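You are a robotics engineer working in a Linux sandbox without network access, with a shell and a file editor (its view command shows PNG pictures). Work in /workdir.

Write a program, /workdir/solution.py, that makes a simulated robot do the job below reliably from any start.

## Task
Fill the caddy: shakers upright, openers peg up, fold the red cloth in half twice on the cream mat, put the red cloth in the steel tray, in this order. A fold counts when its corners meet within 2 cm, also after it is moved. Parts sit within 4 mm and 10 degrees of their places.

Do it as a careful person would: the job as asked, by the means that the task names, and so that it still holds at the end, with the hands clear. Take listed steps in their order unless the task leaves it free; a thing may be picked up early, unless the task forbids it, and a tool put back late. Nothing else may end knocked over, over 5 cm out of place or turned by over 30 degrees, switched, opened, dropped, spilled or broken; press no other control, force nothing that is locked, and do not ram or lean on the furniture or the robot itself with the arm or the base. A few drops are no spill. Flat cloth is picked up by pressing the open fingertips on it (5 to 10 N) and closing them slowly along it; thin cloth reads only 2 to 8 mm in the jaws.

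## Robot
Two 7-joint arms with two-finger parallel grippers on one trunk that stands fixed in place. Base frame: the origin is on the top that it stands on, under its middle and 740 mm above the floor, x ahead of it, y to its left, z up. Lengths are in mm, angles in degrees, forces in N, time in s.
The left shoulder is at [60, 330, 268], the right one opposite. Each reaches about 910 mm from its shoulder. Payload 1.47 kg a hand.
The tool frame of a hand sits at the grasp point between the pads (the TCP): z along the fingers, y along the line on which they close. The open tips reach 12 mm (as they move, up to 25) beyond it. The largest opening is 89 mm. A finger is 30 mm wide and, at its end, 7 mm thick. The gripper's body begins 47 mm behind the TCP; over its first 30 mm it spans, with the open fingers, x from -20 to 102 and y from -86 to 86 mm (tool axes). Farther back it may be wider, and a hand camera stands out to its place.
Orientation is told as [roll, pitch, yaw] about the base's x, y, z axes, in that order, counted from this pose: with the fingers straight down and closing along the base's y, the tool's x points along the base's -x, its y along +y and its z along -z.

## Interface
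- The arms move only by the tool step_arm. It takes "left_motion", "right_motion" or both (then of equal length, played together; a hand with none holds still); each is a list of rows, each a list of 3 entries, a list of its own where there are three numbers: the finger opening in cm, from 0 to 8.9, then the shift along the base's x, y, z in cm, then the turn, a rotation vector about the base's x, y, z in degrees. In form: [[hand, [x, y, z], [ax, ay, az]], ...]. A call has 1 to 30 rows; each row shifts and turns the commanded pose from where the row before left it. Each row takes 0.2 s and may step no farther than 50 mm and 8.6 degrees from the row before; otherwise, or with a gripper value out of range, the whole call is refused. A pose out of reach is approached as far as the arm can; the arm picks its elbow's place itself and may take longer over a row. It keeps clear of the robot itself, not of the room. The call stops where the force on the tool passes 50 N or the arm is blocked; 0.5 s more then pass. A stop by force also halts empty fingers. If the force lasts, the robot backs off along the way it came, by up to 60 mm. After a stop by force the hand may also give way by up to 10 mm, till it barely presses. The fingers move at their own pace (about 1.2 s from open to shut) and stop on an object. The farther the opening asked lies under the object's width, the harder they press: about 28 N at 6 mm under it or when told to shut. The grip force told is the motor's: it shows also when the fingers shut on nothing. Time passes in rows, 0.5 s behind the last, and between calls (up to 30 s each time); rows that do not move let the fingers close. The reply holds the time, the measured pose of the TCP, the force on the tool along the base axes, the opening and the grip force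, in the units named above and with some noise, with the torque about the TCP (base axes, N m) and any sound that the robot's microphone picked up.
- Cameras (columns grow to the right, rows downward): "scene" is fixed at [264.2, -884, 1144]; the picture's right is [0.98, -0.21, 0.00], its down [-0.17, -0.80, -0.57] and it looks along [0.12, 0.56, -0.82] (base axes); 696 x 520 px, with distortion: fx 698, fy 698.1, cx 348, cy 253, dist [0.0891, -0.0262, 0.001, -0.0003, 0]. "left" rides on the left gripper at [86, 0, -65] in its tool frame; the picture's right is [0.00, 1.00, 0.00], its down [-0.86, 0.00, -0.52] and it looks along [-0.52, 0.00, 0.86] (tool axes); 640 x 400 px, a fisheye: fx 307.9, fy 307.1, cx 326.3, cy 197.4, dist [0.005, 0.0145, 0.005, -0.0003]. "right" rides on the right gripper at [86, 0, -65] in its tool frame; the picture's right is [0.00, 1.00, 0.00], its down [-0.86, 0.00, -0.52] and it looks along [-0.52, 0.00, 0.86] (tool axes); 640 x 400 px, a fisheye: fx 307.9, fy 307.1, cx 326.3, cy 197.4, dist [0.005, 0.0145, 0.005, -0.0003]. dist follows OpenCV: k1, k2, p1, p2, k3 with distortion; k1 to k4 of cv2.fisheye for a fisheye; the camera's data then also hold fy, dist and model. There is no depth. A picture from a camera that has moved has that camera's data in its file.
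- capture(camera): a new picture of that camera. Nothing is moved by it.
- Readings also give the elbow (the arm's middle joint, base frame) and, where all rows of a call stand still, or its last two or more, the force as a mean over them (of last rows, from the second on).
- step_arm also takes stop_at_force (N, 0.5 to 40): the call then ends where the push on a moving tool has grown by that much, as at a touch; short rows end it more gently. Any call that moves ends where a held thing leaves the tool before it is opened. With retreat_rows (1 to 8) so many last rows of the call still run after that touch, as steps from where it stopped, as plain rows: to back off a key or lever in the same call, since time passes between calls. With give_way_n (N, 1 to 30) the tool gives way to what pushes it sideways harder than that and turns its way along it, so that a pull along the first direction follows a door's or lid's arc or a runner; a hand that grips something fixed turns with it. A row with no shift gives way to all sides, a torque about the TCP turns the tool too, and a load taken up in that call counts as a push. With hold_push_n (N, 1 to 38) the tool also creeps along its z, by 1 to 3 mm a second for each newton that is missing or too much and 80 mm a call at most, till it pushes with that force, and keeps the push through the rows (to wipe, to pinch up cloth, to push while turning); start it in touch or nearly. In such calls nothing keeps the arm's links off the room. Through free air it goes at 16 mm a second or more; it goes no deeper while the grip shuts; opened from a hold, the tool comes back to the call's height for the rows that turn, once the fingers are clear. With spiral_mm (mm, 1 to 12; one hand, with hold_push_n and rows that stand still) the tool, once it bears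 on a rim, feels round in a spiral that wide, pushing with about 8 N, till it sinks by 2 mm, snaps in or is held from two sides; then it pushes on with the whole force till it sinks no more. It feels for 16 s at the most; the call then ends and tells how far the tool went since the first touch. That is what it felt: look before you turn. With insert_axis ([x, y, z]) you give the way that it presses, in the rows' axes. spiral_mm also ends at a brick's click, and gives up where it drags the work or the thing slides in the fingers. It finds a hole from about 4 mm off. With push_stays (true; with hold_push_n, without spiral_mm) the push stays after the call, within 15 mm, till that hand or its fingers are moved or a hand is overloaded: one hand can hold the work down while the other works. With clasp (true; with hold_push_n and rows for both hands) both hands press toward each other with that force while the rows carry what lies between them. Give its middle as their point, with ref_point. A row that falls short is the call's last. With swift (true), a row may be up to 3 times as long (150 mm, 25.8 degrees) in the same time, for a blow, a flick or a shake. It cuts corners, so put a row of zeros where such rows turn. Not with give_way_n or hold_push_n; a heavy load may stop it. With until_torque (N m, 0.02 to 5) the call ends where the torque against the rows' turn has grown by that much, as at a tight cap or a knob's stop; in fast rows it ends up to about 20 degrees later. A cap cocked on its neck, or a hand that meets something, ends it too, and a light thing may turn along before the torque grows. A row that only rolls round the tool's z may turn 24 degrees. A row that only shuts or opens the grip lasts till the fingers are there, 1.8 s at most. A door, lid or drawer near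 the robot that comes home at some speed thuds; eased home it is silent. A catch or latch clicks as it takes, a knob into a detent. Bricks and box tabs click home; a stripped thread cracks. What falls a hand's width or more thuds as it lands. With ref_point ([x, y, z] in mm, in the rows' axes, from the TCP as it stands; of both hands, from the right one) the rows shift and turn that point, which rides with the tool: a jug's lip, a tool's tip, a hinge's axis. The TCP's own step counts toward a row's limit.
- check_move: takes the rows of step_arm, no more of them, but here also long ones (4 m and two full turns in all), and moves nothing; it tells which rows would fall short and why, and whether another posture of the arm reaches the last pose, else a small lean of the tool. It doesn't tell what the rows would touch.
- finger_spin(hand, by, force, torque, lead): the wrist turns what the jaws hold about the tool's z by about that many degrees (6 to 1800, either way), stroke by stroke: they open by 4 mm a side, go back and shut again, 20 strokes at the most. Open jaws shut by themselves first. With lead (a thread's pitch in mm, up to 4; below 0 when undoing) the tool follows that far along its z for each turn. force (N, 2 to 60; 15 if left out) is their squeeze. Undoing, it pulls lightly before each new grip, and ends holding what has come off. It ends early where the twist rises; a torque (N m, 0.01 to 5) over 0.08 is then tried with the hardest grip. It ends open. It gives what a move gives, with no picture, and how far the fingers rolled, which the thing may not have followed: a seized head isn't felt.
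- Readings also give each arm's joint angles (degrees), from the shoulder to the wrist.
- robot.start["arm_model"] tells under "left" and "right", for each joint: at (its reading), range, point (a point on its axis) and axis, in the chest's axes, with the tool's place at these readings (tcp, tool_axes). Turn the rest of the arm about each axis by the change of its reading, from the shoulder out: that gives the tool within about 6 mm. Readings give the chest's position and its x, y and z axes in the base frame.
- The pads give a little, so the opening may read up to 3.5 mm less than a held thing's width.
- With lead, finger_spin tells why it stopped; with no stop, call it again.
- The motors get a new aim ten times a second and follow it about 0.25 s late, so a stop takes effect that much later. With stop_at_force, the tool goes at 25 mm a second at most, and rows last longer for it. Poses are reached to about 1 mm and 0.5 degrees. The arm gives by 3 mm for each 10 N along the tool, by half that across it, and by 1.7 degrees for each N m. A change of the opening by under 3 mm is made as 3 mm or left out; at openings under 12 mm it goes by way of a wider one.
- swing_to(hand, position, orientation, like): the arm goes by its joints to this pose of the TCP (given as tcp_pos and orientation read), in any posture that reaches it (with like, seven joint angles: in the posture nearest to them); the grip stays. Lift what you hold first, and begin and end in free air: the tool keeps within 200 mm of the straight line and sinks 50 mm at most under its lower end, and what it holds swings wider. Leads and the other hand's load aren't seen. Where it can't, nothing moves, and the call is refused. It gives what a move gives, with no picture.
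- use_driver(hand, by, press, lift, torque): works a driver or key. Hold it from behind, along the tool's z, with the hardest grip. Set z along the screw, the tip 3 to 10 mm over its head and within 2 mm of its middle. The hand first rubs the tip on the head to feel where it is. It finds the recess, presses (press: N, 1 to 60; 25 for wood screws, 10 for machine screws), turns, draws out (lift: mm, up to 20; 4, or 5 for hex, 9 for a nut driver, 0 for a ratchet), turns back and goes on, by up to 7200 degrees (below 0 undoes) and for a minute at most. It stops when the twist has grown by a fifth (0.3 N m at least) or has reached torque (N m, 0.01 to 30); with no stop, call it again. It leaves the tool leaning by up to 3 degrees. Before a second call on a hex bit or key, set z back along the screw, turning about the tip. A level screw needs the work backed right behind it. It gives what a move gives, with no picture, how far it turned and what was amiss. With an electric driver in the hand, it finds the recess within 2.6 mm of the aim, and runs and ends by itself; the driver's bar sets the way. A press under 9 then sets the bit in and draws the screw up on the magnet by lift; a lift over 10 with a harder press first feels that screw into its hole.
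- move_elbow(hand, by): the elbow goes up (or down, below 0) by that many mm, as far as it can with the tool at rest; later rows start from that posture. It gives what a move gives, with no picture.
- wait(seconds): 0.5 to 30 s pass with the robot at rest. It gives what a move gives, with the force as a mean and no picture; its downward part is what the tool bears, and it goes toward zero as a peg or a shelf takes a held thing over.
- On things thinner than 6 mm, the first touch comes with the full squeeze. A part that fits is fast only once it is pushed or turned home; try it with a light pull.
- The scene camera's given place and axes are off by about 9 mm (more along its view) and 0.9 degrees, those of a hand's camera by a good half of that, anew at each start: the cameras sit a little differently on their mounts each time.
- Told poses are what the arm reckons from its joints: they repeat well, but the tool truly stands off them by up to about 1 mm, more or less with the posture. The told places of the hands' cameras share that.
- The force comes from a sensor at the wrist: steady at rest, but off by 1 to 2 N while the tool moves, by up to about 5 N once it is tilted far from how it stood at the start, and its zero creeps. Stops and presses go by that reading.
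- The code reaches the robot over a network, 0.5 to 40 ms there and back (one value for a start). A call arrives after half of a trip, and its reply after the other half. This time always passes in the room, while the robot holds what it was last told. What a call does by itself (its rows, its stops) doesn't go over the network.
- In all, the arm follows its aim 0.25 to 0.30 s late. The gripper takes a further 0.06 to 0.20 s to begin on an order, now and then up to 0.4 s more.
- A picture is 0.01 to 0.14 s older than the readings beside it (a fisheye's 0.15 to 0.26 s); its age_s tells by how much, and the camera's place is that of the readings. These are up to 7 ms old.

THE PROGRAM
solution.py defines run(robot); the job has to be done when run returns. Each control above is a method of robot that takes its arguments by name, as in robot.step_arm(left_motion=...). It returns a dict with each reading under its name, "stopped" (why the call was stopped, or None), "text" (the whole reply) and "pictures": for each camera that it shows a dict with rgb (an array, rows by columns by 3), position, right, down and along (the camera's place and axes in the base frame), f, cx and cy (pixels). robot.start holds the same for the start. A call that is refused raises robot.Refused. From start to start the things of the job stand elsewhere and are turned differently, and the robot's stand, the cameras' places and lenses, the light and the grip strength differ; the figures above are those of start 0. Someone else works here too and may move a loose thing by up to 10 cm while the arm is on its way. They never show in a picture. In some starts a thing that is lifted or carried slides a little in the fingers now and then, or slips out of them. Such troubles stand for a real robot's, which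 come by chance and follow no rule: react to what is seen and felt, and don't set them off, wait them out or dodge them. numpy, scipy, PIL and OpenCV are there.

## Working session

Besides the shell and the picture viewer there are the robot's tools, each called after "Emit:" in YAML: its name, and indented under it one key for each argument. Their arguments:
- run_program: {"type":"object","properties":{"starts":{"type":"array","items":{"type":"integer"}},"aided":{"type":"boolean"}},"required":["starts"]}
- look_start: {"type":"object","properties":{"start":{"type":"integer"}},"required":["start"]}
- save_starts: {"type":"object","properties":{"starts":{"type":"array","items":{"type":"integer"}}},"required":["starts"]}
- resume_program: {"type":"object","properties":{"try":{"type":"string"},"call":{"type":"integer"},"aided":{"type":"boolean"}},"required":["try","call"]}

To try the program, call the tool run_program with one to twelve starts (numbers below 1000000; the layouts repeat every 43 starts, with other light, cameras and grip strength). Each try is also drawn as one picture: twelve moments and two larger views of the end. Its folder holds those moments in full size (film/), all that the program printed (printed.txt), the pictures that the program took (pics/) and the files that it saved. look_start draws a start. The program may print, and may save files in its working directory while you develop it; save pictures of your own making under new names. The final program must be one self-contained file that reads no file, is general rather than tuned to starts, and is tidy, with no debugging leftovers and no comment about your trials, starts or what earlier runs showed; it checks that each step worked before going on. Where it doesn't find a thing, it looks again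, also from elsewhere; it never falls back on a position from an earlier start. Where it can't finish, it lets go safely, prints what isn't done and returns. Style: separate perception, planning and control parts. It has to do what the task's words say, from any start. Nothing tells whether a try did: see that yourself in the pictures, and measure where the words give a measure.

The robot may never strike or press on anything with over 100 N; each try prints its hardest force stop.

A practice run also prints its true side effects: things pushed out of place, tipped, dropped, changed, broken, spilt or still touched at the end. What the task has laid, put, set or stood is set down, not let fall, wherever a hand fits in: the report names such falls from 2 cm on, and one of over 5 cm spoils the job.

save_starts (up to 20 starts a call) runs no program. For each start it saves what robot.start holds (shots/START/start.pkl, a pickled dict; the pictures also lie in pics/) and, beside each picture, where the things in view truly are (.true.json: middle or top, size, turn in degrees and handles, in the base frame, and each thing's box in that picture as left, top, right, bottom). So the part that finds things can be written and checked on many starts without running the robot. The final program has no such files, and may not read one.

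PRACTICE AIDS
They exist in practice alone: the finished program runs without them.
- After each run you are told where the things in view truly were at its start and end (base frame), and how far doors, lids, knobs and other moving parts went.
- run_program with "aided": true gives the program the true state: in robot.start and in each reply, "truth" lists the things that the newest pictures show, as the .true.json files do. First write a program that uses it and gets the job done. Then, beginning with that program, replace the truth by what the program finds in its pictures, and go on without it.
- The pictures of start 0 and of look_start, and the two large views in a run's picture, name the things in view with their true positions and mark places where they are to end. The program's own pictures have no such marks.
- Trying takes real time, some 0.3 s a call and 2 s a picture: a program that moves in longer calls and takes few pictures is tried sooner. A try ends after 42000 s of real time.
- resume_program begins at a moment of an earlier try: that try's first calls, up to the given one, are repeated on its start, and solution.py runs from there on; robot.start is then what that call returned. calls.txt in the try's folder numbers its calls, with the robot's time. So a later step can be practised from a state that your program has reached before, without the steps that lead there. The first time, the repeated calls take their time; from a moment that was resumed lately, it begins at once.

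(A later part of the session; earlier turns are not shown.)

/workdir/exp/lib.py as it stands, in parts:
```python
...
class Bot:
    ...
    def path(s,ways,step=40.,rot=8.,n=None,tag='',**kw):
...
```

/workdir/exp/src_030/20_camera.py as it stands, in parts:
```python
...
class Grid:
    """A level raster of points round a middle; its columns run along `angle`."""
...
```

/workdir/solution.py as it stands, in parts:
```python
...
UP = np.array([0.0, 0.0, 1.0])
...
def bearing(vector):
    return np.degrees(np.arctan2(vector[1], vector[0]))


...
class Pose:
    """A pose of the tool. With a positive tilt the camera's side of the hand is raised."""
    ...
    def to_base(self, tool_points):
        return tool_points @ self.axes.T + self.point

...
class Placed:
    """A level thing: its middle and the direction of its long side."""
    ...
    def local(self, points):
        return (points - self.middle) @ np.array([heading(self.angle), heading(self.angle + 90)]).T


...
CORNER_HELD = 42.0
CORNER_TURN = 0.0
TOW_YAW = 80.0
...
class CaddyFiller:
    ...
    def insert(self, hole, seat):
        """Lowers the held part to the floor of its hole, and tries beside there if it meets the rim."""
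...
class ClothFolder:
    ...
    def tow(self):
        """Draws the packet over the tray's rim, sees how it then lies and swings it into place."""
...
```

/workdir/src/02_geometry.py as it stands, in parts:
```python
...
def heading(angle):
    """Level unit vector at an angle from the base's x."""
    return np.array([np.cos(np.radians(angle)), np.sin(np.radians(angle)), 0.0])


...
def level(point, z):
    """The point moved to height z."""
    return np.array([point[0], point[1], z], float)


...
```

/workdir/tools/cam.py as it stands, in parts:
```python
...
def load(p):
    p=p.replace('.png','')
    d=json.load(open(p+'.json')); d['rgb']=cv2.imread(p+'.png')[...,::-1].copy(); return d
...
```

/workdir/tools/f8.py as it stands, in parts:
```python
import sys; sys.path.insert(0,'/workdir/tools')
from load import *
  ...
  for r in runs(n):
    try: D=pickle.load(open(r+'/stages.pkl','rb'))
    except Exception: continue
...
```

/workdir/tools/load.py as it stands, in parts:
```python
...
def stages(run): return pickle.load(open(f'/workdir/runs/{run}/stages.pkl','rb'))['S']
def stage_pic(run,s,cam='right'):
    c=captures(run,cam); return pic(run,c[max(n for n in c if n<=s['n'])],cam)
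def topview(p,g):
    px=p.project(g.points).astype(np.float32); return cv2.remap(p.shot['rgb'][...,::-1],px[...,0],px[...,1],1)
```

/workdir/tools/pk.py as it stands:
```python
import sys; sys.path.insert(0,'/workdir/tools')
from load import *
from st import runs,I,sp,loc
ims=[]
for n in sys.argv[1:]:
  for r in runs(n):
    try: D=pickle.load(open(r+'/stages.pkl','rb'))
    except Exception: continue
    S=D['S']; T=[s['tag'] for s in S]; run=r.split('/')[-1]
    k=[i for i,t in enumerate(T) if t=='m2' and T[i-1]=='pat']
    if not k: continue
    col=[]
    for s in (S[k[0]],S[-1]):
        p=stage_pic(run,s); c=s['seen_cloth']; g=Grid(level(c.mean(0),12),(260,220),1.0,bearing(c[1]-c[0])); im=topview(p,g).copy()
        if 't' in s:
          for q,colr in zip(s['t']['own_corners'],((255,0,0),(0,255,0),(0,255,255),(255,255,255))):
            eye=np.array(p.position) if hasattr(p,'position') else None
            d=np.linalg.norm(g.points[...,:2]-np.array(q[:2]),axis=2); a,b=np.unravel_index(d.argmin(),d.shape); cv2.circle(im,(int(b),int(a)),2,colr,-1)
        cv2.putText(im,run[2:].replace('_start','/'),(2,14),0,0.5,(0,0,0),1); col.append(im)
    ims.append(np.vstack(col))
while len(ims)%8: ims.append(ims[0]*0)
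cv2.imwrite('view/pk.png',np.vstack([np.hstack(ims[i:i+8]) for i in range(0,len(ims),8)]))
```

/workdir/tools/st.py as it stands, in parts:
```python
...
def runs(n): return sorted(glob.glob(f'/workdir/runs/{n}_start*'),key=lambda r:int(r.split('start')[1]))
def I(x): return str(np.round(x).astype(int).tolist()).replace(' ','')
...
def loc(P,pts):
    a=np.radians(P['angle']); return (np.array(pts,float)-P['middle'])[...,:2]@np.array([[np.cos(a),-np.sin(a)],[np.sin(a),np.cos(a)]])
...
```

Emit:
run_program:
  starts: [11,15,25,22,9,16,27,14,24,17,28,18]
  aided: true

```text
start 11: the program ran to its end; ended at 206 s after 103 calls; force stops 0; side effects: none; picture: runs/033_start11/film.png
truly, at the start (base frame, mm): stall caddy middle [346.0, -347.0, 16.0], turned -1.0 degrees; salt shaker middle [112.0, -132.0, 37.0], turned 43.0 degrees; peg opener middle [216.0, -171.0, 9.0], turned -84.0 degrees; mint shaker middle [353.0, -216.0, 37.0], turned -93.0 degrees; peg opener middle [436.0, -174.0, 9.0], turned -84.0 degrees; spice shaker middle [263.0, -236.0, 37.0], turned -41.0 degrees; red cloth middle [420.0, 36.0, 5.0], its own corners [[220.0, 178.0, 5.0], [228.0, -104.0, 6.0], [611.0, -100.0, 5.0], [603.0, 182.0, 5.0]], 100% lying open; cream mat top [429.0, 30.0, 4.0], turned -90.0 degrees; tray top [632.0, -269.0, 4.0], turned -1.0 degrees; steel tray middle [632.0, -269.0, 10.0], turned -1.0 degrees
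truly, at the end (base frame, mm): stall caddy middle [346.0, -347.0, 16.0], turned -1.0 degrees; salt shaker middle [112.0, -132.0, 37.0], turned 43.0 degrees; peg opener middle [216.0, -171.0, 9.0], turned -84.0 degrees; mint shaker middle [353.0, -216.0, 37.0], turned -93.0 degrees; peg opener middle [436.0, -175.0, 9.0], turned -84.0 degrees; spice shaker middle [263.0, -236.0, 37.0], turned -41.0 degrees; red cloth middle [637.0, -281.0, 9.0], its own corners [[525.0, -242.0, 7.0], [528.0, -240.0, 14.0], [536.0, -249.0, 17.0], [534.0, -244.0, 5.0]], 27% lying open; cream mat top [429.0, 30.0, 4.0], turned -90.0 degrees; tray top [632.0, -269.0, 4.0], turned -1.0 degrees; steel tray middle [632.0, -269.0, 10.0], turned -1.0 degrees
Done: the caddy is filled and the cloth lies folded in the tray.

start 15: the program ran to its end; ended at 203 s after 101 calls; force stops 0; side effects: none; picture: runs/033_start15/film.png
truly, at the start (base frame, mm): stall caddy middle [318.0, -345.0, 16.0], turned -2.0 degrees; salt shaker middle [153.0, -249.0, 37.0], turned 119.0 degrees; peg opener middle [291.0, -239.0, 9.0], turned -66.0 degrees; mint shaker middle [165.0, -134.0, 37.0], turned -78.0 degrees; peg opener middle [376.0, -167.0, 9.0], turned -87.0 degrees; spice shaker middle [403.0, -232.0, 37.0], turned -115.0 degrees; red cloth middle [423.0, 33.0, 5.0], its own corners [[221.0, 172.0, 5.0], [233.0, -110.0, 6.0], [616.0, -100.0, 5.0], [604.0, 182.0, 5.0]], 100% lying open; cream mat top [429.0, 30.0, 4.0], turned -90.0 degrees; tray top [637.0, -264.0, 4.0], turned -1.0 degrees; steel tray middle [637.0, -264.0, 10.0], turned -1.0 degrees
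truly, at the end (base frame, mm): stall caddy middle [318.0, -345.0, 16.0], turned -2.0 degrees; salt shaker middle [153.0, -249.0, 37.0], turned 119.0 degrees; peg opener middle [291.0, -239.0, 9.0], turned -66.0 degrees; mint shaker middle [165.0, -134.0, 37.0], turned -78.0 degrees; peg opener middle [376.0, -167.0, 9.0], turned -87.0 degrees; spice shaker middle [403.0, -232.0, 37.0], turned -115.0 degrees; red cloth middle [638.0, -282.0, 9.0], its own corners [[529.0, -239.0, 7.0], [529.0, -234.0, 14.0], [540.0, -241.0, 16.0], [538.0, -243.0, 5.0]], 27% lying open; cream mat top [429.0, 30.0, 4.0], turned -90.0 degrees; tray top [637.0, -264.0, 4.0], turned -1.0 degrees; steel tray middle [637.0, -264.0, 10.0], turned -1.0 degrees
Done: the caddy is filled and the cloth lies folded in the tray.

start 25: the program ran to its end; ended at 236 s after 120 calls; force stops 0; side effects: none; picture: runs/033_start25/film.png
truly, at the start (base frame, mm): stall caddy middle [493.0, -404.0, 16.0], turned 43.0 degrees; salt shaker middle [218.0, -344.0, 37.0], turned -142.0 degrees; peg opener middle [348.0, -307.0, 9.0], turned -47.0 degrees; mint shaker middle [352.0, -376.0, 37.0], turned -29.0 degrees; peg opener middle [447.0, -243.0, 9.0], turned -49.0 degrees; spice shaker middle [505.0, -277.0, 37.0], turned -142.0 degrees; red cloth middle [349.0, -43.0, 5.0], its own corners [[105.0, -73.0, 5.0], [302.0, -276.0, 6.0], [581.0, -14.0, 5.0], [385.0, 189.0, 5.0]], 100% lying open; cream mat top [353.0, -29.0, 4.0], turned -45.0 degrees; tray top [697.0, -91.0, 4.0], turned 45.0 degrees
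truly, at the end (base frame, mm): stall caddy middle [493.0, -404.0, 16.0], turned 43.0 degrees; salt shaker middle [218.0, -344.0, 37.0], turned -142.0 degrees; peg opener middle [348.0, -307.0, 9.0], turned -47.0 degrees; mint shaker middle [352.0, -376.0, 37.0], turned -29.0 degrees; peg opener middle [447.0, -243.0, 9.0], turned -49.0 degrees; spice shaker middle [505.0, -277.0, 37.0], turned -142.0 degrees; red cloth middle [716.0, -100.0, 9.0], its own corners [[610.0, -154.0, 7.0], [612.0, -152.0, 15.0], [624.0, -149.0, 17.0], [619.0, -150.0, 5.0]], 27% lying open; cream mat top [353.0, -29.0, 4.0], turned -45.0 degrees; tray top [697.0, -91.0, 4.0], turned 45.0 degrees; steel tray middle [697.0, -91.0, 10.0], turned 45.0 degrees
Trying again, because the hands cannot get at the cloth.
Trying again, because the hands cannot get at the cloth.
Trying again, because the hands cannot get at the cloth.
Not done: putting the cloth in the tray, because the cloth did not get into the tray.

start 22: the program ran to its end; ended at 220 s after 103 calls; force stops 0; side effects: none; picture: runs/033_start22/film.png
truly, at the start (base frame, mm): stall caddy middle [293.0, -438.0, 16.0], turned -171.0 degrees; salt shaker middle [312.0, -320.0, 37.0], turned -100.0 degrees; peg opener middle [250.0, -263.0, 9.0], turned -92.0 degrees; mint shaker middle [205.0, -329.0, 37.0], turned 113.0 degrees; peg opener middle [394.0, -271.0, 9.0], turned -86.0 degrees; spice shaker middle [410.0, -333.0, 37.0], turned -110.0 degrees; red cloth middle [424.0, -65.0, 5.0], its own corners [[224.0, 76.0, 5.0], [233.0, -206.0, 6.0], [615.0, -200.0, 5.0], [607.0, 82.0, 5.0]], 100% lying open; cream mat top [429.0, -70.0, 4.0], turned -90.0 degrees; tray top [616.0, -355.0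, 4.0], turned 0.0 degrees
truly, at the end (base frame, mm): stall caddy middle [293.0, -438.0, 16.0], turned -171.0 degrees; salt shaker middle [312.0, -320.0, 37.0], turned -100.0 degrees; peg opener middle [250.0, -263.0, 9.0], turned -92.0 degrees; mint shaker middle [205.0, -329.0, 37.0], turned 113.0 degrees; peg opener middle [394.0, -271.0, 9.0], turned -86.0 degrees; spice shaker middle [410.0, -333.0, 37.0], turned -110.0 degrees; red cloth middle [623.0, -367.0, 9.0], its own corners [[518.0, -317.0, 6.0], [515.0, -317.0, 14.0], [520.0, -332.0, 19.0], [528.0, -319.0, 5.0]], 28% lying open; cream mat top [429.0, -70.0, 4.0], turned -90.0 degrees; tray top [616.0, -355.0, 4.0], turned 0.0 degrees; steel tray middle [616.0, -355.0, 10.0], turned 0.0 degrees
Done: the caddy is filled and the cloth lies folded in the tray.

start 9: the program ran to its end; ended at 254 s after 126 calls; force stops 0; side effects: none; picture: runs/033_start9/film.png
truly, at the start (base frame, mm): stall caddy middle [467.0, -364.0, 16.0], turned 45.0 degrees; salt shaker middle [385.0, -312.0, 37.0], turned -106.0 degrees; peg opener middle [289.0, -312.0, 9.0], turned -55.0 degrees; mint shaker middle [224.0, -370.0, 37.0], turned 53.0 degrees; peg opener middle [401.0, -196.0, 9.0], turned -41.0 degrees; spice shaker middle [481.0, -222.0, 37.0], turned 101.0 degrees; red cloth middle [275.0, -38.0, 5.0], its own corners [[31.0, -64.0, 5.0], [224.0, -270.0, 6.0], [507.0, -13.0, 5.0], [315.0, 193.0, 5.0]], 100% lying open; cream mat top [282.0, -29.0, 4.0], turned -45.0 degrees; tray top [634.0, -94.0, 4.0], turned 44.0 degrees; steel tray middle [634.0, -94.0, 10.0], turned 44.0 degrees
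truly, at the end (base frame, mm): stall caddy middle [467.0, -364.0, 16.0], turned 45.0 degrees; salt shaker middle [385.0, -312.0, 37.0], turned -106.0 degrees; peg opener middle [289.0, -312.0, 9.0], turned -55.0 degrees; mint shaker middle [224.0, -370.0, 37.0], turned 53.0 degrees; peg opener middle [401.0, -196.0, 9.0], turned -41.0 degrees; spice shaker middle [481.0, -222.0, 37.0], turned 101.0 degrees; red cloth middle [657.0, -64.0, 10.0], its own corners [[542.0, -58.0, 7.0], [543.0, -52.0, 7.0], [549.0, -63.0, 18.0], [551.0, -54.0, 5.0]], 27% lying open; cream mat top [282.0, -29.0, 4.0], turned -45.0 degrees; tray top [634.0, -94.0, 4.0], turned 44.0 degrees; steel tray middle [634.0, -94.0, 10.0], turned 44.0 degrees
Trying again, because the hands cannot get at the cloth.
Trying again, because the hands cannot get at the cloth.
Trying again, because the hands cannot get at the cloth.
Not done: putting the cloth in the tray, because the cloth did not get into the tray.

start 16: the program ran to its end; ended at 205 s after 103 calls; force stops 0; side effects: none; picture: runs/033_start16/film.png
truly, at the start (base frame, mm): stall caddy middle [334.0, -333.0, 16.0], turned 5.0 degrees; salt shaker middle [247.0, -253.0, 37.0], turned 14.0 degrees; peg opener middle [212.0, -174.0, 9.0], turned -118.0 degrees; mint shaker middle [82.0, -167.0, 37.0], turned -36.0 degrees; peg opener middle [406.0, -193.0, 9.0], turned -89.0 degrees; spice shaker middle [326.0, -237.0, 37.0], turned -90.0 degrees; red cloth middle [446.0, 32.0, 5.0], its own corners [[251.0, 180.0, 5.0], [250.0, -103.0, 6.0], [633.0, -110.0, 5.0], [634.0, 173.0, 5.0]], 100% lying open; cream mat top [429.0, 30.0, 4.0], turned -90.0 degrees; tray top [633.0, -263.0, 4.0],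 turned 1.0 degrees; steel tray middle [633.0, -263.0, 10.0], turned 1.0 degrees
truly, at the end (base frame, mm): stall caddy middle [334.0, -333.0, 16.0], turned 5.0 degrees; salt shaker middle [247.0, -253.0, 37.0], turned 14.0 degrees; peg opener middle [212.0, -174.0, 9.0], turned -118.0 degrees; mint shaker middle [82.0, -167.0, 37.0], turned -36.0 degrees; peg opener middle [406.0, -193.0, 9.0], turned -89.0 degrees; spice shaker middle [326.0, -237.0, 37.0], turned -90.0 degrees; red cloth middle [637.0, -281.0, 9.0], its own corners [[526.0, -250.0, 7.0], [524.0, -249.0, 11.0], [533.0, -257.0, 16.0], [534.0, -253.0, 5.0]], 27% lying open; cream mat top [429.0, 30.0, 4.0], turned -90.0 degrees; tray top [633.0, -263.0, 4.0], turned 1.0 degrees; steel tray middle [633.0, -263.0, 10.0], turned 1.0 degrees
Done: the caddy is filled and the cloth lies folded in the tray.

start 27: the program ran to its end; ended at 216 s after 105 calls; force stops 0; side effects: none; picture: runs/033_start27/film.png
truly, at the start (base frame, mm): stall caddy middle [540.0, -344.0, 16.0], turned 45.0 degrees; salt shaker middle [342.0, -390.0, 37.0], turned 3.0 degrees; peg opener middle [390.0, -299.0, 9.0], turned -34.0 degrees; mint shaker middle [439.0, -349.0, 37.0], turned 156.0 degrees; peg opener middle [459.0, -203.0, 9.0], turned -46.0 degrees; spice shaker middle [515.0, -239.0, 37.0], turned 100.0 degrees; red cloth middle [354.0, -13.0, 5.0], its own corners [[111.0, -45.0, 5.0], [309.0, -247.0, 6.0], [587.0, 17.0, 5.0], [389.0, 219.0, 5.0]], 100% lying open; cream mat top [353.0, -29.0, 4.0], turned -45.0 degrees; tray top [707.0, -92.0, 4.0], turned 49.0 degrees; steel tray middle [707.0, -92.0, 10.0], turned 49.0 degrees
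truly, at the end (base frame, mm): stall caddy middle [540.0, -344.0, 16.0], turned 45.0 degrees; salt shaker middle [342.0, -390.0, 37.0], turned 3.0 degrees; peg opener middle [390.0, -299.0, 9.0], turned -34.0 degrees; mint shaker middle [439.0, -349.0, 37.0], turned 156.0 degrees; peg opener middle [459.0, -203.0, 9.0], turned -46.0 degrees; spice shaker middle [515.0, -239.0, 37.0], turned 100.0 degrees; red cloth middle [722.0, -86.0, 9.0], its own corners [[615.0, -133.0, 7.0], [610.0, -126.0, 11.0], [624.0, -127.0, 21.0], [622.0, -128.0, 5.0]], 28% lying open; cream mat top [353.0, -29.0, 4.0], turned -45.0 degrees; tray top [707.0, -92.0, 4.0], turned 49.0 degrees; steel tray middle [707.0, -92.0, 10.0], turned 49.0 degrees
Done: the caddy is filled and the cloth lies folded in the tray.

start 14: the program ran to its end; ended at 244 s after 122 calls; force stops 0; side effects: none; picture: runs/033_start14/film.png
truly, at the start (base frame, mm): stall caddy middle [275.0, -341.0, 16.0], turned -4.0 degrees; salt shaker middle [131.0, -183.0, 37.0], turned 93.0 degrees; peg opener middle [237.0, -190.0, 9.0], turned -88.0 degrees; mint shaker middle [123.0, -12.0, 37.0], turned -44.0 degrees; peg opener middle [357.0, -197.0, 9.0], turned -112.0 degrees; spice shaker middle [231.0, -244.0, 37.0], turned 91.0 degrees; red cloth middle [380.0, 30.0, 5.0], its own corners [[185.0, 179.0, 5.0], [183.0, -104.0, 6.0], [566.0, -113.0, 5.0], [569.0, 170.0, 5.0]], 100% lying open; cream mat top [379.0, 30.0, 4.0], turned -90.0 degrees; tray top [588.0, -276.0, 4.0], turned 0.0 degrees; steel tray middle [588.0, -276.0, 10.0], turned 0.0 degrees
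truly, at the end (base frame, mm): stall caddy middle [275.0, -341.0, 16.0], turned -4.0 degrees; salt shaker middle [131.0, -183.0, 37.0], turned 93.0 degrees; peg opener middle [237.0, -190.0, 9.0], turned -88.0 degrees; peg opener middle [357.0, -197.0, 9.0], turned -112.0 degrees; spice shaker middle [231.0, -244.0, 37.0], turned 91.0 degrees; red cloth middle [588.0, -300.0, 10.0], its own corners [[473.0, -274.0, 7.0], [475.0, -274.0, 15.0], [486.0, -280.0, 17.0], [481.0, -277.0, 5.0]], 27% lying open; cream mat top [379.0, 30.0, 4.0], turned -90.0 degrees; tray top [588.0, -276.0, 4.0], turned 0.0 degrees; steel tray middle [588.0, -276.0, 10.0], turned 0.0 degrees
Trying again, because the hands cannot get at the cloth.
Trying again, because the hands cannot get at the cloth.
Trying again, because the hands cannot get at the cloth.
Not done: putting the cloth in the tray, because the cloth did not get into the tray.

start 24: the program ran to its end; ended at 231 s after 104 calls; force stops 0; side effects: none; picture: runs/033_start24/film.png
truly, at the start (base frame, mm): stall caddy middle [484.0, -286.0, 16.0], turned 43.0 degrees; salt shaker middle [406.0, -201.0, 37.0], turned -21.0 degrees; peg opener middle [326.0, -256.0, 9.0], turned -32.0 degrees; mint shaker middle [209.0, -331.0, 37.0], turned -79.0 degrees; peg opener middle [426.0, -97.0, 9.0], turned -49.0 degrees; spice shaker middle [493.0, -158.0, 37.0], turned -35.0 degrees; red cloth middle [302.0, 53.0, 5.0], its own corners [[59.0, 21.0, 5.0], [257.0, -180.0, 6.0], [534.0, 84.0, 5.0], [337.0, 285.0, 5.0]], 100% lying open; cream mat top [282.0, 42.0, 4.0], turned -45.0 degrees; tray top [630.0, -14.0, 4.0], turned 50.0 degrees; steel tray middle [630.0, -14.0, 10.0], turned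 50.0 degrees
truly, at the end (base frame, mm): stall caddy middle [484.0, -286.0, 16.0], turned 43.0 degrees; salt shaker middle [406.0, -201.0, 37.0], turned -21.0 degrees; peg opener middle [326.0, -256.0, 9.0], turned -32.0 degrees; mint shaker middle [209.0, -331.0, 37.0], turned -79.0 degrees; peg opener middle [426.0, -97.0, 9.0], turned -49.0 degrees; spice shaker middle [493.0, -158.0, 37.0], turned -35.0 degrees; red cloth middle [646.0, -23.0, 9.0], its own corners [[547.0, -87.0, 6.0], [547.0, -84.0, 14.0], [558.0, -85.0, 18.0], [554.0, -79.0, 5.0]], 27% lying open; cream mat top [282.0, 42.0, 4.0], turned -45.0 degrees; tray top [630.0, -14.0, 4.0], turned 50.0 degrees; steel tray middle [630.0, -14.0, 10.0], turned 50.0 degrees
Done: the caddy is filled and the cloth lies folded in the tray.

start 17: the program ran to its end; ended at 208 s after 102 calls; force stops 0; side effects: none; picture: runs/033_start17/film.png
truly, at the start (base frame, mm): stall caddy middle [288.0, -388.0, 16.0], turned 5.0 degrees; salt shaker middle [161.0, -244.0, 37.0], turned 85.0 degrees; peg opener middle [275.0, -261.0, 9.0], turned -112.0 degrees; mint shaker middle [415.0, -271.0, 37.0], turned 121.0 degrees; peg opener middle [387.0, -217.0, 9.0], turned -89.0 degrees; spice shaker middle [125.0, -159.0, 37.0], turned -82.0 degrees; red cloth middle [447.0, -14.0, 5.0], its own corners [[255.0, 138.0, 5.0], [248.0, -144.0, 6.0], [631.0, -159.0, 5.0], [638.0, 123.0, 5.0]], 100% lying open; cream mat top [429.0, -20.0, 4.0], turned -90.0 degrees; tray top [626.0, -323.0, 4.0], turned 1.0 degrees; steel tray middle [626.0, -323.0, 10.0], turned 1.0 degrees
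truly, at the end (base frame, mm): stall caddy middle [288.0, -388.0, 16.0], turned 5.0 degrees; salt shaker middle [161.0, -244.0, 37.0], turned 85.0 degrees; peg opener middle [275.0, -261.0, 9.0], turned -112.0 degrees; mint shaker middle [415.0, -271.0, 37.0], turned 121.0 degrees; peg opener middle [387.0, -217.0, 9.0], turned -89.0 degrees; spice shaker middle [125.0, -159.0, 37.0], turned -82.0 degrees; red cloth middle [644.0, -317.0, 9.0], its own corners [[552.0, -246.0, 6.0], [550.0, -246.0, 14.0], [555.0, -256.0, 17.0], [564.0, -250.0, 5.0]], 28% lying open; cream mat top [429.0, -20.0, 4.0], turned -90.0 degrees; tray top [626.0, -323.0, 4.0], turned 1.0 degrees; steel tray middle [626.0, -323.0, 10.0], turned 1.0 degrees
Done: the caddy is filled and the cloth lies folded in the tray.

start 28: the program ran to its end; ended at 216 s after 106 calls; force stops 0; side effects: none; picture: runs/033_start28/film.png
truly, at the start (base frame, mm): stall caddy middle [506.0, -393.0, 16.0], turned 41.0 degrees; salt shaker middle [273.0, -402.0, 37.0], turned 21.0 degrees; peg opener middle [378.0, -283.0, 9.0], turned -42.0 degrees; mint shaker middle [432.0, -299.0, 37.0], turned 129.0 degrees; peg opener middle [462.0, -198.0, 9.0], turned -44.0 degrees; spice shaker middle [523.0, -224.0, 37.0], turned -68.0 degrees; red cloth middle [347.0, -37.0, 5.0], its own corners [[105.0, -73.0, 5.0], [306.0, -272.0, 6.0], [579.0, -3.0, 5.0], [378.0, 195.0, 5.0]], 100% lying open; cream mat top [353.0, -29.0, 4.0], turned -45.0 degrees; tray top [704.0, -80.0, 4.0], turned 47.0 degrees; steel tray middle [704.0, -80.0, 10.0], turned 47.0 degrees
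truly, at the end (base frame, mm): stall caddy middle [506.0, -393.0, 16.0], turned 41.0 degrees; salt shaker middle [273.0, -402.0, 37.0], turned 21.0 degrees; peg opener middle [378.0, -283.0, 9.0], turned -42.0 degrees; mint shaker middle [432.0, -299.0, 37.0], turned 129.0 degrees; peg opener middle [462.0, -198.0, 9.0], turned -44.0 degrees; spice shaker middle [523.0, -224.0, 37.0], turned -68.0 degrees; red cloth middle [711.0, -60.0, 9.0], its own corners [[598.0, -59.0, 6.0], [592.0, -51.0, 19.0], [602.0, -55.0, 18.0], [607.0, -59.0, 5.0]], 29% lying open; cream mat top [353.0, -29.0, 4.0], turned -45.0 degrees; tray top [704.0, -80.0, 4.0], turned 47.0 degrees; steel tray middle [704.0, -80.0, 10.0], turned 47.0 degrees
Done: the caddy is filled and the cloth lies folded in the tray.

start 18: the program ran to its end; ended at 199 s after 102 calls; force stops 0; side effects: none; picture: runs/033_start18/film.png
truly, at the start (base frame, mm): stall caddy middle [290.0, -371.0, 16.0], turned -1.0 degrees; salt shaker middle [65.0, -128.0, 37.0], turned -85.0 degrees; peg opener middle [177.0, -217.0, 9.0], turned -113.0 degrees; mint shaker middle [281.0, -280.0, 37.0], turned -23.0 degrees; peg opener middle [329.0, -226.0, 9.0], turned -93.0 degrees; spice shaker middle [379.0, -291.0, 37.0], turned -70.0 degrees; red cloth middle [390.0, -28.0, 5.0], its own corners [[195.0, 121.0, 5.0], [193.0, -162.0, 6.0], [576.0, -170.0, 5.0], [578.0, 112.0, 5.0]], 100% lying open; cream mat top [379.0, -20.0, 4.0], turned -90.0 degrees; tray top [579.0, -307.0, 4.0], turned 0.0 degrees; steel tray middle [579.0, -307.0, 10.0], turned 0.0 degrees
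truly, at the end (base frame, mm): stall caddy middle [290.0, -371.0, 16.0], turned -1.0 degrees; peg opener middle [177.0, -217.0, 9.0], turned -113.0 degrees; mint shaker middle [281.0, -280.0, 37.0], turned -23.0 degrees; peg opener middle [329.0, -226.0, 9.0], turned -93.0 degrees; spice shaker middle [379.0, -291.0, 37.0], turned -70.0 degrees; red cloth middle [567.0, -325.0, 9.0], its own corners [[456.0, -287.0, 7.0], [456.0, -284.0, 15.0], [469.0, -289.0, 18.0], [465.0, -291.0, 5.0]], 27% lying open; cream mat top [379.0, -20.0, 4.0], turned -90.0 degrees; tray top [579.0, -307.0, 4.0], turned 0.0 degrees; steel tray middle [579.0, -307.0, 10.0], turned 0.0 degrees
Done: the caddy is filled and the cloth lies folded in the tray.
```

```bash
cd /workdir; cp exp/final_031.py solution.py; python3 tools/f8.py 033; python3 tools/pk.py 033; cat > tools/t8.py <<'EOF'
import sys; sys.path.insert(0,'/workdir/tools')
from load import *
from st import runs,I,sp,loc
for n in sys.argv[1:]:
  for r in runs(n):
    D=pickle.load(open(r+'/stages.pkl','rb')); S=D['S']; T=[s['tag'] for s in S]; j=T.index('tow'); m2,pre,lift,tow,laid,fin=S[j-3:j+3]
    d=lambda s:I(s['c'][2]-s['c'][3]); tr=Placed(**fin['tray']); k=tr.local(fin['seen_cloth']); k2=loc(m2['mat'],m2['seen_cloth'])
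    own=tr.local(np.array(fin['t']['own_corners'],float)).mean(0); pk=Placed(**tow['packet']); 
    hold=tr.local(Pose(**laid['poses'][0]).to_base(UP*25))
    print(r.split('start')[1],D['v'].get('CORNER_TURN'),'w',lift['w'][0],'top',[round(s['t']['top_z']) for s in (m2,lift,tow,laid,fin)],'c2-c3',*[d(s) for s in (m2,fin)],'c3mv',I(lift['c'][3]-m2['c'][3]),'m2y',I(k2[[0,3],1]),'br',tow['breadth'] and round(tow['breadth']),'hold',I(hold),'own',I(own),'seen',*[I(q) for q in k],'ang %.0f'%bearing(k[1]+k[2]-k[0]-k[3]))
EOF
python3 tools/t8.py 033 032
```

```text
9    20.0 100.0 w 6.4 6.4 c3mv [-1,5] | m2 c0[-11,1] c1[-14,6] c2[-14,-4] 15/20 t29 | fin c0[-9,4] c1[-4,7] c2[-8,-5] 13/17 t38 3
11   20.0 100.0 w 6.7 12.9 c3mv [2,11] | m2 c0[-10,4] c1[-12,11] c2[-6,2] 16/18 t26 | fin c0[-9,2] c1[-6,4] c2[2,-5] 13/16 t34 3
14   38.0 100.0 w 6.5 14.1 c3mv [1,6] | m2 c0[-10,5] c1[-10,11] c2[-1,3] 15/18 t24 | fin c0[-8,3] c1[-6,3] c2[5,-3] 14/17 t45 3
15   20.0 100.0 w 5.9 14.0 c3mv [-1,5] | m2 c0[-10,5] c1[-12,11] c2[-3,4] 16/19 t25 | fin c0[-9,4] c1[-9,9] c2[2,2] 13/16 t34 3
16   38.0 100.0 w 8.4 13.6 c3mv [-3,3] | m2 c0[-9,4] c1[-13,13] c2[-3,4] 18/19 t25 | fin c0[-8,3] c1[-10,4] c2[-1,-4] 12/13 t40 3
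17   10.0 90.0 (34.0,8.0,5.0) 34.0 w 6.5 13.1 c3mv [1,16] | m2 c0[-12,5] c1[-15,6] c2[-9,-3] 16/18 t27 | fin c0[-12,4] c1[-14,4] c2[-9,-6] 15/17 t40 3
18   10.0 90.0 (34.0,8.0,5.0) 34.0 w 6.5 3.5 c3mv [5,9] | m2 c0[-8,6] c1[-10,9] c2[1,1] 14/17 t26 | fin c0[-9,4] c1[-9,7] c2[4,2] 14/17 t36 3
22   20.0 100.0 w 6.9 12.7 c3mv [3,8] | m2 c0[-10,3] c1[-14,9] c2[-10,-2] 17/18 t25 | fin c0[-10,2] c1[-13,2] c2[-8,-13] 16/21 t27 3
24   38.0 100.0 w 6.4 14.0 c3mv [0,6] | m2 c0[-13,3] c1[-13,9] c2[-7,0] 16/18 t26 | fin c0[-11,-1] c1[-8,1] c2[-1,-7] 11/16 t39 3
25   20.0 100.0 w 6.1 13.7 c3mv [1,8] | m2 c0[-9,5] c1[-11,11] c2[-1,1] 15/18 t26 | fin c0[-9,4] c1[-6,4] c2[4,-3] 15/18 t36 3
27   38.0 100.0 w 9.2 13.2 c3mv [1,4] | m2 c0[-10,4] c1[-10,17] c2[-3,10] 20/20 t25 | fin c0[-8,1] c1[-7,10] c2[2,-1] 14/18 t27 3
28   10.0 90.0 (34.0,8.0,5.0) 34.0 w 6.4 13.6 c3mv [1,1] | m2 c0[-11,4] c1[-12,18] c2[-4,7] 21/23 t28 | fin c0[-6,6] c1[-5,16] c2[-1,6] 17/22 t30 3
9 20.0 w 4.1 top [29, 48, 59, 49, 38] c2-c3 [-14,-4] [-8,-5] c3mv [17,3] m2y [11,154] br 124 hold [66,-51] own [-39,89] seen [-73,-44] [104,-78] [147,56] [-36,106] ang -13
11 20.0 w 7.0 top [26, 47, 59, 53, 34] c2-c3 [-6,2] [2,-5] c3mv [-6,-9] m2y [18,163] br 107 hold [68,-34] own [-101,24] seen [-68,-103] [110,-48] [73,82] [-107,27] ang 17
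14 38.0 w 6.5 top [24, 42, 52, 45, 45] c2-c3 [-1,3] [5,-3] c3mv [-6,-7] m2y [12,158] br 112 hold [67,-39] own [-112,0] seen [-70,-124] [108,-49] [55,75] [-117,3] ang 23
15 20.0 w 5.9 top [25, 47, 59, 51, 34] c2-c3 [-3,4] [2,2] c3mv [-3,-9] m2y [12,156] br 116 hold [66,-44] own [-107,21] seen [-80,-105] [105,-60] [72,74] [-110,27] ang 14
16 38.0 w 7.2 top [25, 46, 56, 48, 40] c2-c3 [-3,4] [-1,-4] c3mv [-3,-7] m2y [10,155] br 111 hold [65,-39] own [-105,12] seen [-68,-105] [111,-49] [63,80] [-109,17] ang 19
17 10.0 w 4.0 top [27, 45, 55, 44, 40] c2-c3 [-9,-3] [-9,-6] c3mv [8,-6] m2y [22,165] br 112 hold [67,-39] own [-71,76] seen [-80,-64] [98,-57] [96,94] [-77,79] ang 4
18 10.0 w 6.8 top [26, 40, 57, 41, 36] c2-c3 [1,1] [4,2] c3mv [-7,-8] m2y [15,160] br 99 hold [67,-25] own [-119,21] seen [-86,-104] [94,-52] [54,78] [-137,15] ang 17
22 20.0 w 12.5 top [25, 44, 55, 45, 27] c2-c3 [-10,-2] [-8,-13] c3mv [-5,-7] m2y [16,161] br 118 hold [67,-45] own [-99,35] seen [-75,-104] [108,-60] [83,75] [-103,40] ang 12
24 38.0 w 6.8 top [26, 44, 58, 43, 39] c2-c3 [-7,0] [-1,-7] c3mv [-4,-6] m2y [13,159] br 108 hold [67,-36] own [-106,18] seen [-74,-107] [109,-50] [68,78] [-110,20] ang 18
25 20.0 w 6.8 top [26, 47, 61, 47, 36] c2-c3 [-1,1] [4,-3] c3mv [-6,-7] m2y [15,161] br 112 hold [67,-39] own [-104,13] seen [-67,-118] [111,-52] [70,74] [-108,17] ang 19
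27 38.0 w 6.5 top [25, 49, 65, 49, 27] c2-c3 [-3,10] [2,-1] c3mv [2,-11] m2y [14,159] br 108 hold [67,-36] own [-83,42] seen [-69,-99] [113,-58] [94,75] [-90,49] ang 10
28 10.0 w 3.6 top [28, 33, 48, 33, 30] c2-c3 [-4,7] [-1,6] c3mv [1,-1] m2y [13,161] br 130 hold [67,-58] own [-57,93] seen [-94,-35] [89,-80] [123,63] [-60,107] ang -14
0 None w 4.4 top [26, 50, 63, 56, 43] c2-c3 [-1,5] [1,4] c3mv [4,1] m2y [29,173] br 116 hold [67,-43] own [-83,59] seen [-78,-76] [104,-55] [96,79] [-86,66] ang 5
1 None w 3.6 top [26, 38, 49, 39, 25] c2-c3 [-11,2] [-15,-3] c3mv [-2,3] m2y [36,179] br 124 hold [66,-51] own [-79,79] seen [-95,-61] [93,-71] [100,76] [-86,84] ang -3
2 None w 3.2 top [27, 41, 53, 44, 33] c2-c3 [-14,-1] [-10,-8] c3mv [2,5] m2y [35,178] br 116 hold [67,-43] own [-88,64] seen [-90,-71] [97,-66] [78,104] [-95,71] ang 6
3 None w 4.0 top [29, 42, 54, 45, 29] c2-c3 [-4,2] [-1,2] c3mv [5,4] m2y [40,183] br 110 hold [67,-38] own [-100,47] seen [-88,-88] [98,-61] [77,83] [-108,53] ang 9
4 None w 4.4 top [28, 36, 51, 38, 29] c2-c3 [-6,4] [6,0] c3mv [1,5] m2y [24,167] br 118 hold [67,-45] own [-93,65] seen [-93,-75] [92,-67] [92,73] [-96,72] ang 1
5 None w 4.5 top [28, 45, 55, 45, 30] c2-c3 [-8,0] [2,1] c3mv [0,8] m2y [38,180] br 95 hold [66,-22] own [-105,39] seen [-80,-94] [101,-53] [73,78] [-108,46] ang 11
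7 None w 3.5 top [30, 54, 68, 48, 44] c2-c3 [-3,3] [3,-6] c3mv [4,1] m2y [27,171] br 106 hold [67,-33] own [-81,65] seen [-73,-74] [98,-46] [102,71] [-86,70] ang 5
8 None w 7.2 top [28, 46, 56, 44, 31] c2-c3 [-7,-6] [0,-11] c3mv [0,1] m2y [53,188] br 108 hold [66,-36] own [-92,51] seen [-72,-87] [108,-50] [88,84] [-96,53] ang 11
10 None w 4.1 top [26, 48, 62, 49, 30] c2-c3 [-4,4] [1,4] c3mv [23,18] m2y [32,175] br 114 hold [67,-42] own [-57,94] seen [-81,-39] [91,-64] [121,81] [-64,105] ang -8
13 None w 6.9 top [29, 46, 52, 42, 31] c2-c3 [-6,-5] [3,-9] c3mv [0,1] m2y [49,189] br 105 hold [66,-32] own [-93,49] seen [-73,-88] [105,-50] [91,86] [-95,54] ang 11
20 None w 6.1 top [30, 46, 56, 45, 28] c2-c3 [-5,-5] [1,-10] c3mv [1,4] m2y [44,183] br 106 hold [66,-33] own [-90,44] seen [-68,-95] [111,-60] [90,72] [-93,43] ang 10
31 None w 2.9 top [29, 39, 52, 42, 27] c2-c3 [-11,-1] [-7,-6] c3mv [-1,4] m2y [31,174] br 115 hold [67,-42] own [-91,60] seen [-87,-79] [99,-63] [67,102] [-97,64] ang 9
```

View /workdir/view/pk.png

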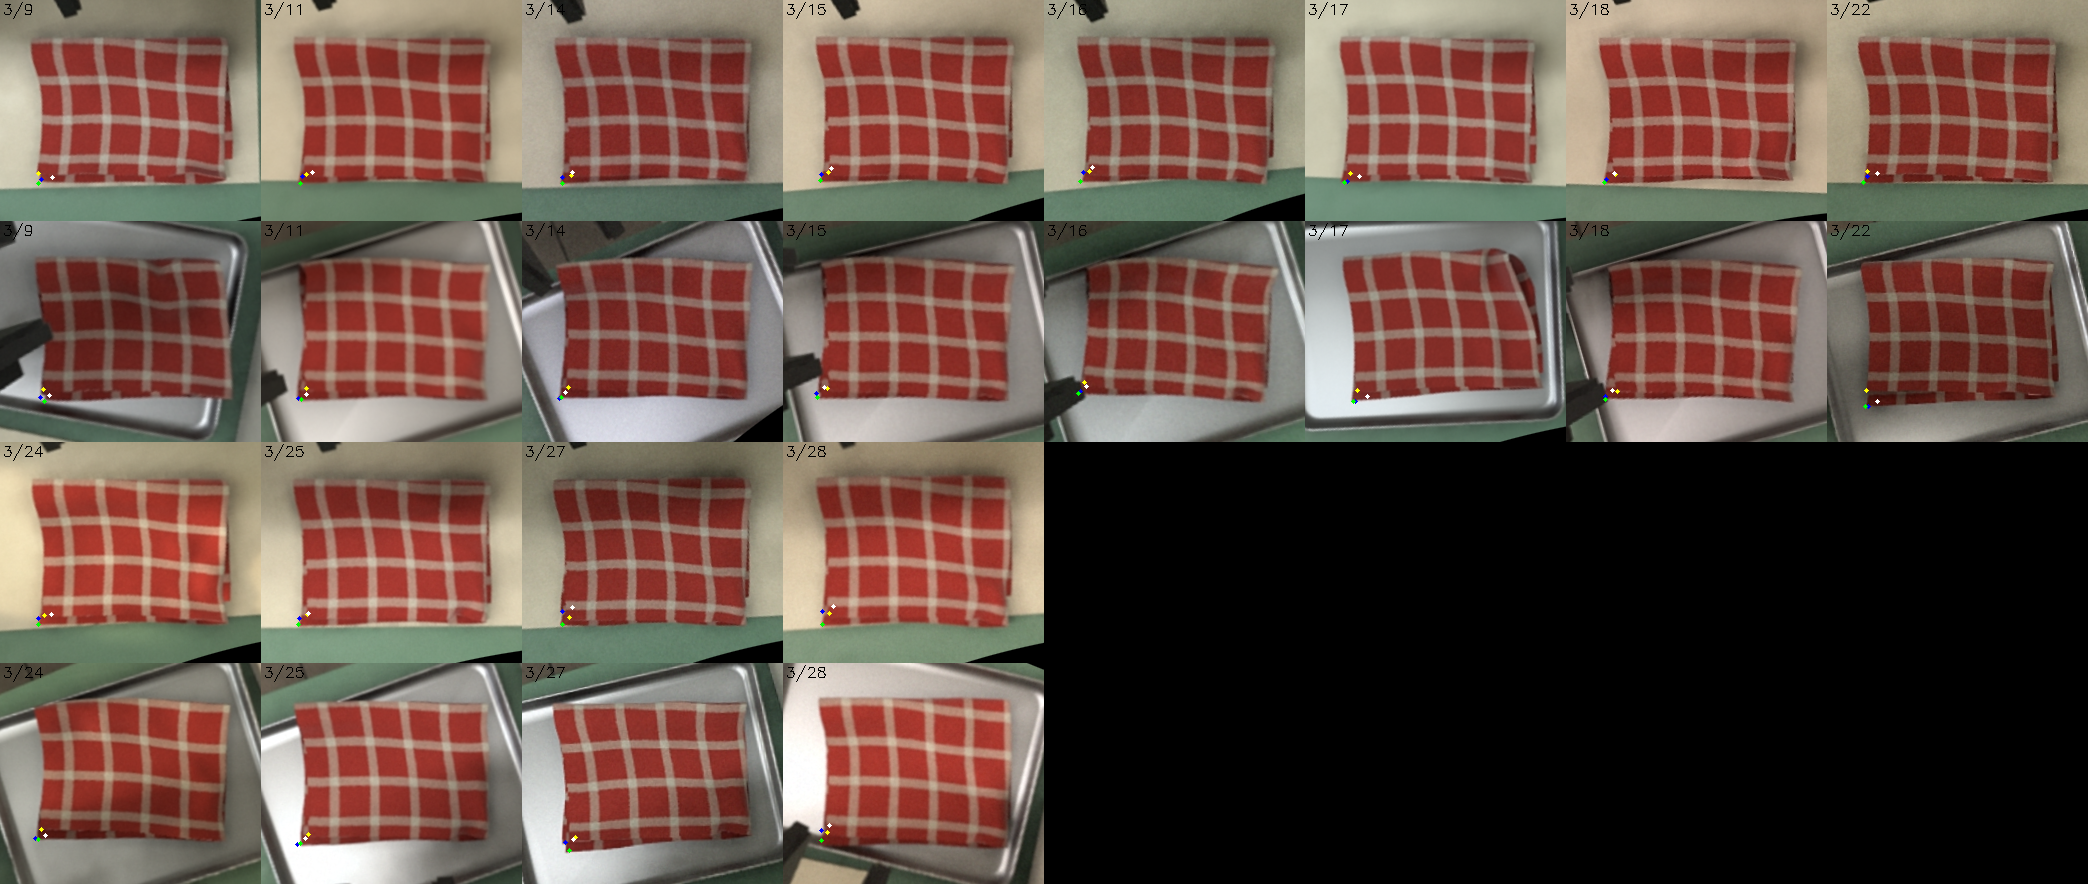

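```bash
cd /workdir && grep -n "def edge_distance" -B1 -A22 src/25_find.py; grep -n "def find_cloth" -A62 src/25_find.py | head -90; python3 - <<'EOF'
import sys; sys.path.insert(0,'/workdir/tools')
from load import *
from st import runs,I,sp,loc
ims=[]
for n in ('033','032'):
  for r in runs(n):
    D=pickle.load(open(r+'/stages.pkl','rb')); S=D['S']; T=[s['tag'] for s in S]; j=T.index('tow'); m2,pre,lift,tow,laid,fin=S[j-3:j+3]
    tr=Placed(**tow['tray']); k=tr.local(fin['seen_cloth'])
    def v(s):
        h=tr.local(Pose(**s['poses'][0]).to_base(UP*25)); o=tr.local(np.array(s['t']['own_corners'],float)).mean(0); return h,o,bearing(h-o),np.linalg.norm(h-o)
    pk=Placed(**tow['packet'])
    print(r[-11:].replace('_start','/'),D['v'].get('CORNER_TURN'),'w',lift['w'][0],'course %.0f'%(pk.angle-tr.angle),*['H%s o%s %.0f L%.0f'%(I(h),I(o),a,l) for h,o,a,l in map(v,(tow,laid))],'ang %.0f'%bearing(k[1]+k[2]-k[0]-k[3]))
    if n=='033':
        col=[]
        for s in (tow,laid):
            p=stage_pic(r.split('/')[-1],s); col.append(topview(p,Grid(level(tr.middle,8)+heading(tr.angle+90)*30,(380,330),2.0,tr.angle)))
        col=np.vstack(col); cv2.putText(col,r.split('start')[1],(2,14),0,0.5,(255,255,255),1); ims.append(col)
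cv2.imwrite('view/tw.png',cv2.resize(np.vstack([np.hstack(ims[:6]),np.hstack(ims[6:])]),None,fx=1.5,fy=1.5))
EOF
```

```text
355-
356:def edge_distance(picture, point, direction):
357-    """How far from a point the cloth's straight edge lies that faces roughly in a direction; None if it is not in view."""
358-    grid = Grid(point + heading(direction) * 80, (260, 340), 1.0, direction)
359-    inside, in_view = cloth_mask([picture], grid), np.isfinite(picture.share(["cloth"], grid.points))
360-    outline = grid.points[inside & ~ndimage.binary_erosion(inside) & ndimage.binary_erosion(in_view, iterations=3)]
361-    distances = np.arange(70.0, 160.0)
362-    spans = (outline - point) @ np.array([heading(direction + turn) for turn in range(-35, 36)]).T
363-    votes = np.array([np.clip(4 - abs(spans - distance), 0, 3).sum(axis=0).max() for distance in distances])
364-    return distances[votes.argmax()] if votes.max() > 150 else None
324:def find_cloth(pictures, near, angle):
325-    """The cloth near a place, at that place's height, or None if the pictures do not show all of
326-    its corners. These are counted from the side that runs about along `angle`."""
327-    grid = Grid(near, (640, 640), 1.0)
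328-    points = grid.points[cloth_mask(pictures, grid)]
329-    if len(points) < 5000:
330-        return None
331-    angle += wrap(4 * (cv2.minAreaRect(points[:, :2].astype(np.float32))[2] - angle)) / 4
332-    corners = np.array([outermost(points, angle + turn) for turn in (-135, -45, 45, 135)])
333-    round_corners = np.concatenate([ring(corner, 10.0, 8) for corner in corners])
334-    return Cloth(corners) if (mean_share(pictures, COLOURS, round_corners) > 0).all() else None
335-
336-
337:def find_cloth_corner(picture, near, direction):
338-    """The cloth's corner that points in a direction, if it is in view near a place; else None."""
339-    grid = Grid(near, (130, 130), 1.0, direction - 45)
340-    points = grid.points[cloth_mask([picture], grid)]
341-    if len(points) < 1500:
342-        return None
343-    corner = outermost(points, direction)
344-    in_view = np.isfinite(picture.share(["cloth"], ring(corner, 10.0, 8))).all()
345-    return corner if in_view and np.linalg.norm(corner - near) < 35 else None
346-
347-
348-def cloth_shift(picture, cloth, corners):
349-    """How far these corners of the cloth lie from where they were; None if the picture shows none of them near there."""
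350-    course = bearing(cloth.corners[1] - cloth.corners[0])
351-    seen = {k: find_cloth_corner(picture, cloth.corners[k], course - 135 + 90 * k) for k in corners}
352-    shifts = [corner - cloth.corners[k] for k, corner in seen.items() if corner is not None]
353-    return np.mean(shifts, axis=0) if shifts else None
354-
355-
356-def edge_distance(picture, point, direction):
357-    """How far from a point the cloth's straight edge lies that faces roughly in a direction; None if it is not in view."""
358-    grid = Grid(point + heading(direction) * 80, (260, 340), 1.0, direction)
359-    inside, in_view = cloth_mask([picture], grid), np.isfinite(picture.share(["cloth"], grid.points))
360-    outline = grid.points[inside & ~ndimage.binary_erosion(inside) & ndimage.binary_erosion(in_view, iterations=3)]
361-    distances = np.arange(70.0, 160.0)
362-    spans = (outline - point) @ np.array([heading(direction + turn) for turn in range(-35, 36)]).T
363-    votes = np.array([np.clip(4 - abs(spans - distance), 0, 3).sum(axis=0).max() for distance in distances])
364-    return distances[votes.argmax()] if votes.max() > 150 else None
/033/9 20.0 w 4.1 course -82 H[-50,-68] o[-5,102] -105 L176 H[66,-51] o[-39,89] -53 L175 ang -13
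033/11 20.0 w 7.0 course -77 H[-51,-68] o[-128,93] -64 L179 H[68,-34] o[-101,24] -19 L179 ang 17
033/14 38.0 w 6.5 course -77 H[-49,-69] o[-157,79] -54 L183 H[67,-39] o[-112,0] -13 L183 ang 23
033/15 20.0 w 5.9 course -77 H[-49,-68] o[-144,92] -59 L185 H[66,-44] o[-107,21] -21 L185 ang 14
033/16 38.0 w 7.2 course -78 H[-49,-68] o[-137,88] -61 L179 H[65,-39] o[-106,13] -17 L179 ang 19
033/17 10.0 w 4.0 course -79 H[-50,-68] o[-56,105] -88 L173 H[67,-39] o[-70,75] -40 L179 ang 4
033/18 10.0 w 6.8 course -78 H[-49,-69] o[-121,106] -68 L188 H[67,-25] o[-119,21] -14 L192 ang 17
033/22 20.0 w 12.5 course -76 H[-50,-68] o[-110,102] -70 L181 H[67,-45] o[-99,35] -26 L184 ang 12
033/24 38.0 w 6.8 course -82 H[-50,-67] o[-112,100] -70 L179 H[67,-36] o[-106,19] -18 L181 ang 18
033/25 20.0 w 6.8 course -77 H[-50,-68] o[-131,91] -63 L179 H[67,-39] o[-104,13] -17 L178 ang 19
033/27 38.0 w 6.5 course -80 H[-49,-68] o[-81,97] -79 L169 H[67,-36] o[-83,42] -27 L169 ang 10
033/28 10.0 w 3.6 course -78 H[-51,-69] o[-33,113] -96 L182 H[67,-58] o[-57,93] -51 L195 ang -14
/032/0 None w 4.4 course -75 H[-49,-68] o[-80,104] -80 L175 H[67,-43] o[-83,58] -34 L181 ang 5
/032/1 None w 3.6 course -78 H[-50,-68] o[-62,113] -86 L182 H[66,-51] o[-80,79] -42 L195 ang -3
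/032/2 None w 3.2 course -77 H[-49,-68] o[-77,109] -81 L179 H[67,-43] o[-87,65] -35 L188 ang 6
/032/3 None w 4.0 course -77 H[-50,-68] o[-89,109] -77 L181 H[67,-38] o[-100,47] -27 L188 ang 9
/032/4 None w 4.4 course -78 H[-50,-69] o[-76,111] -82 L182 H[67,-45] o[-92,64] -34 L193 ang 1
/032/5 None w 4.5 course -78 H[-49,-68] o[-93,105] -76 L178 H[66,-22] o[-105,39] -20 L181 ang 11
/032/7 None w 3.5 course -77 H[-50,-68] o[-57,106] -88 L174 H[67,-33] o[-80,65] -34 L177 ang 5
/032/8 None w 7.2 course -74 H[-50,-68] o[-92,101] -76 L174 H[66,-36] o[-92,51] -29 L180 ang 11
032/10 None w 4.1 course -78 H[-50,-68] o[-26,107] -98 L176 H[67,-42] o[-55,94] -48 L183 ang -8
032/13 None w 6.9 course -77 H[-49,-68] o[-83,100] -79 L172 H[66,-32] o[-93,49] -27 L179 ang 11
032/20 None w 6.1 course -77 H[-50,-68] o[-90,101] -77 L174 H[66,-33] o[-90,44] -26 L174 ang 10
032/31 None w 2.9 course -76 H[-50,-69] o[-83,108] -79 L180 H[67,-42] o[-90,61] -33 L187 ang 9
```

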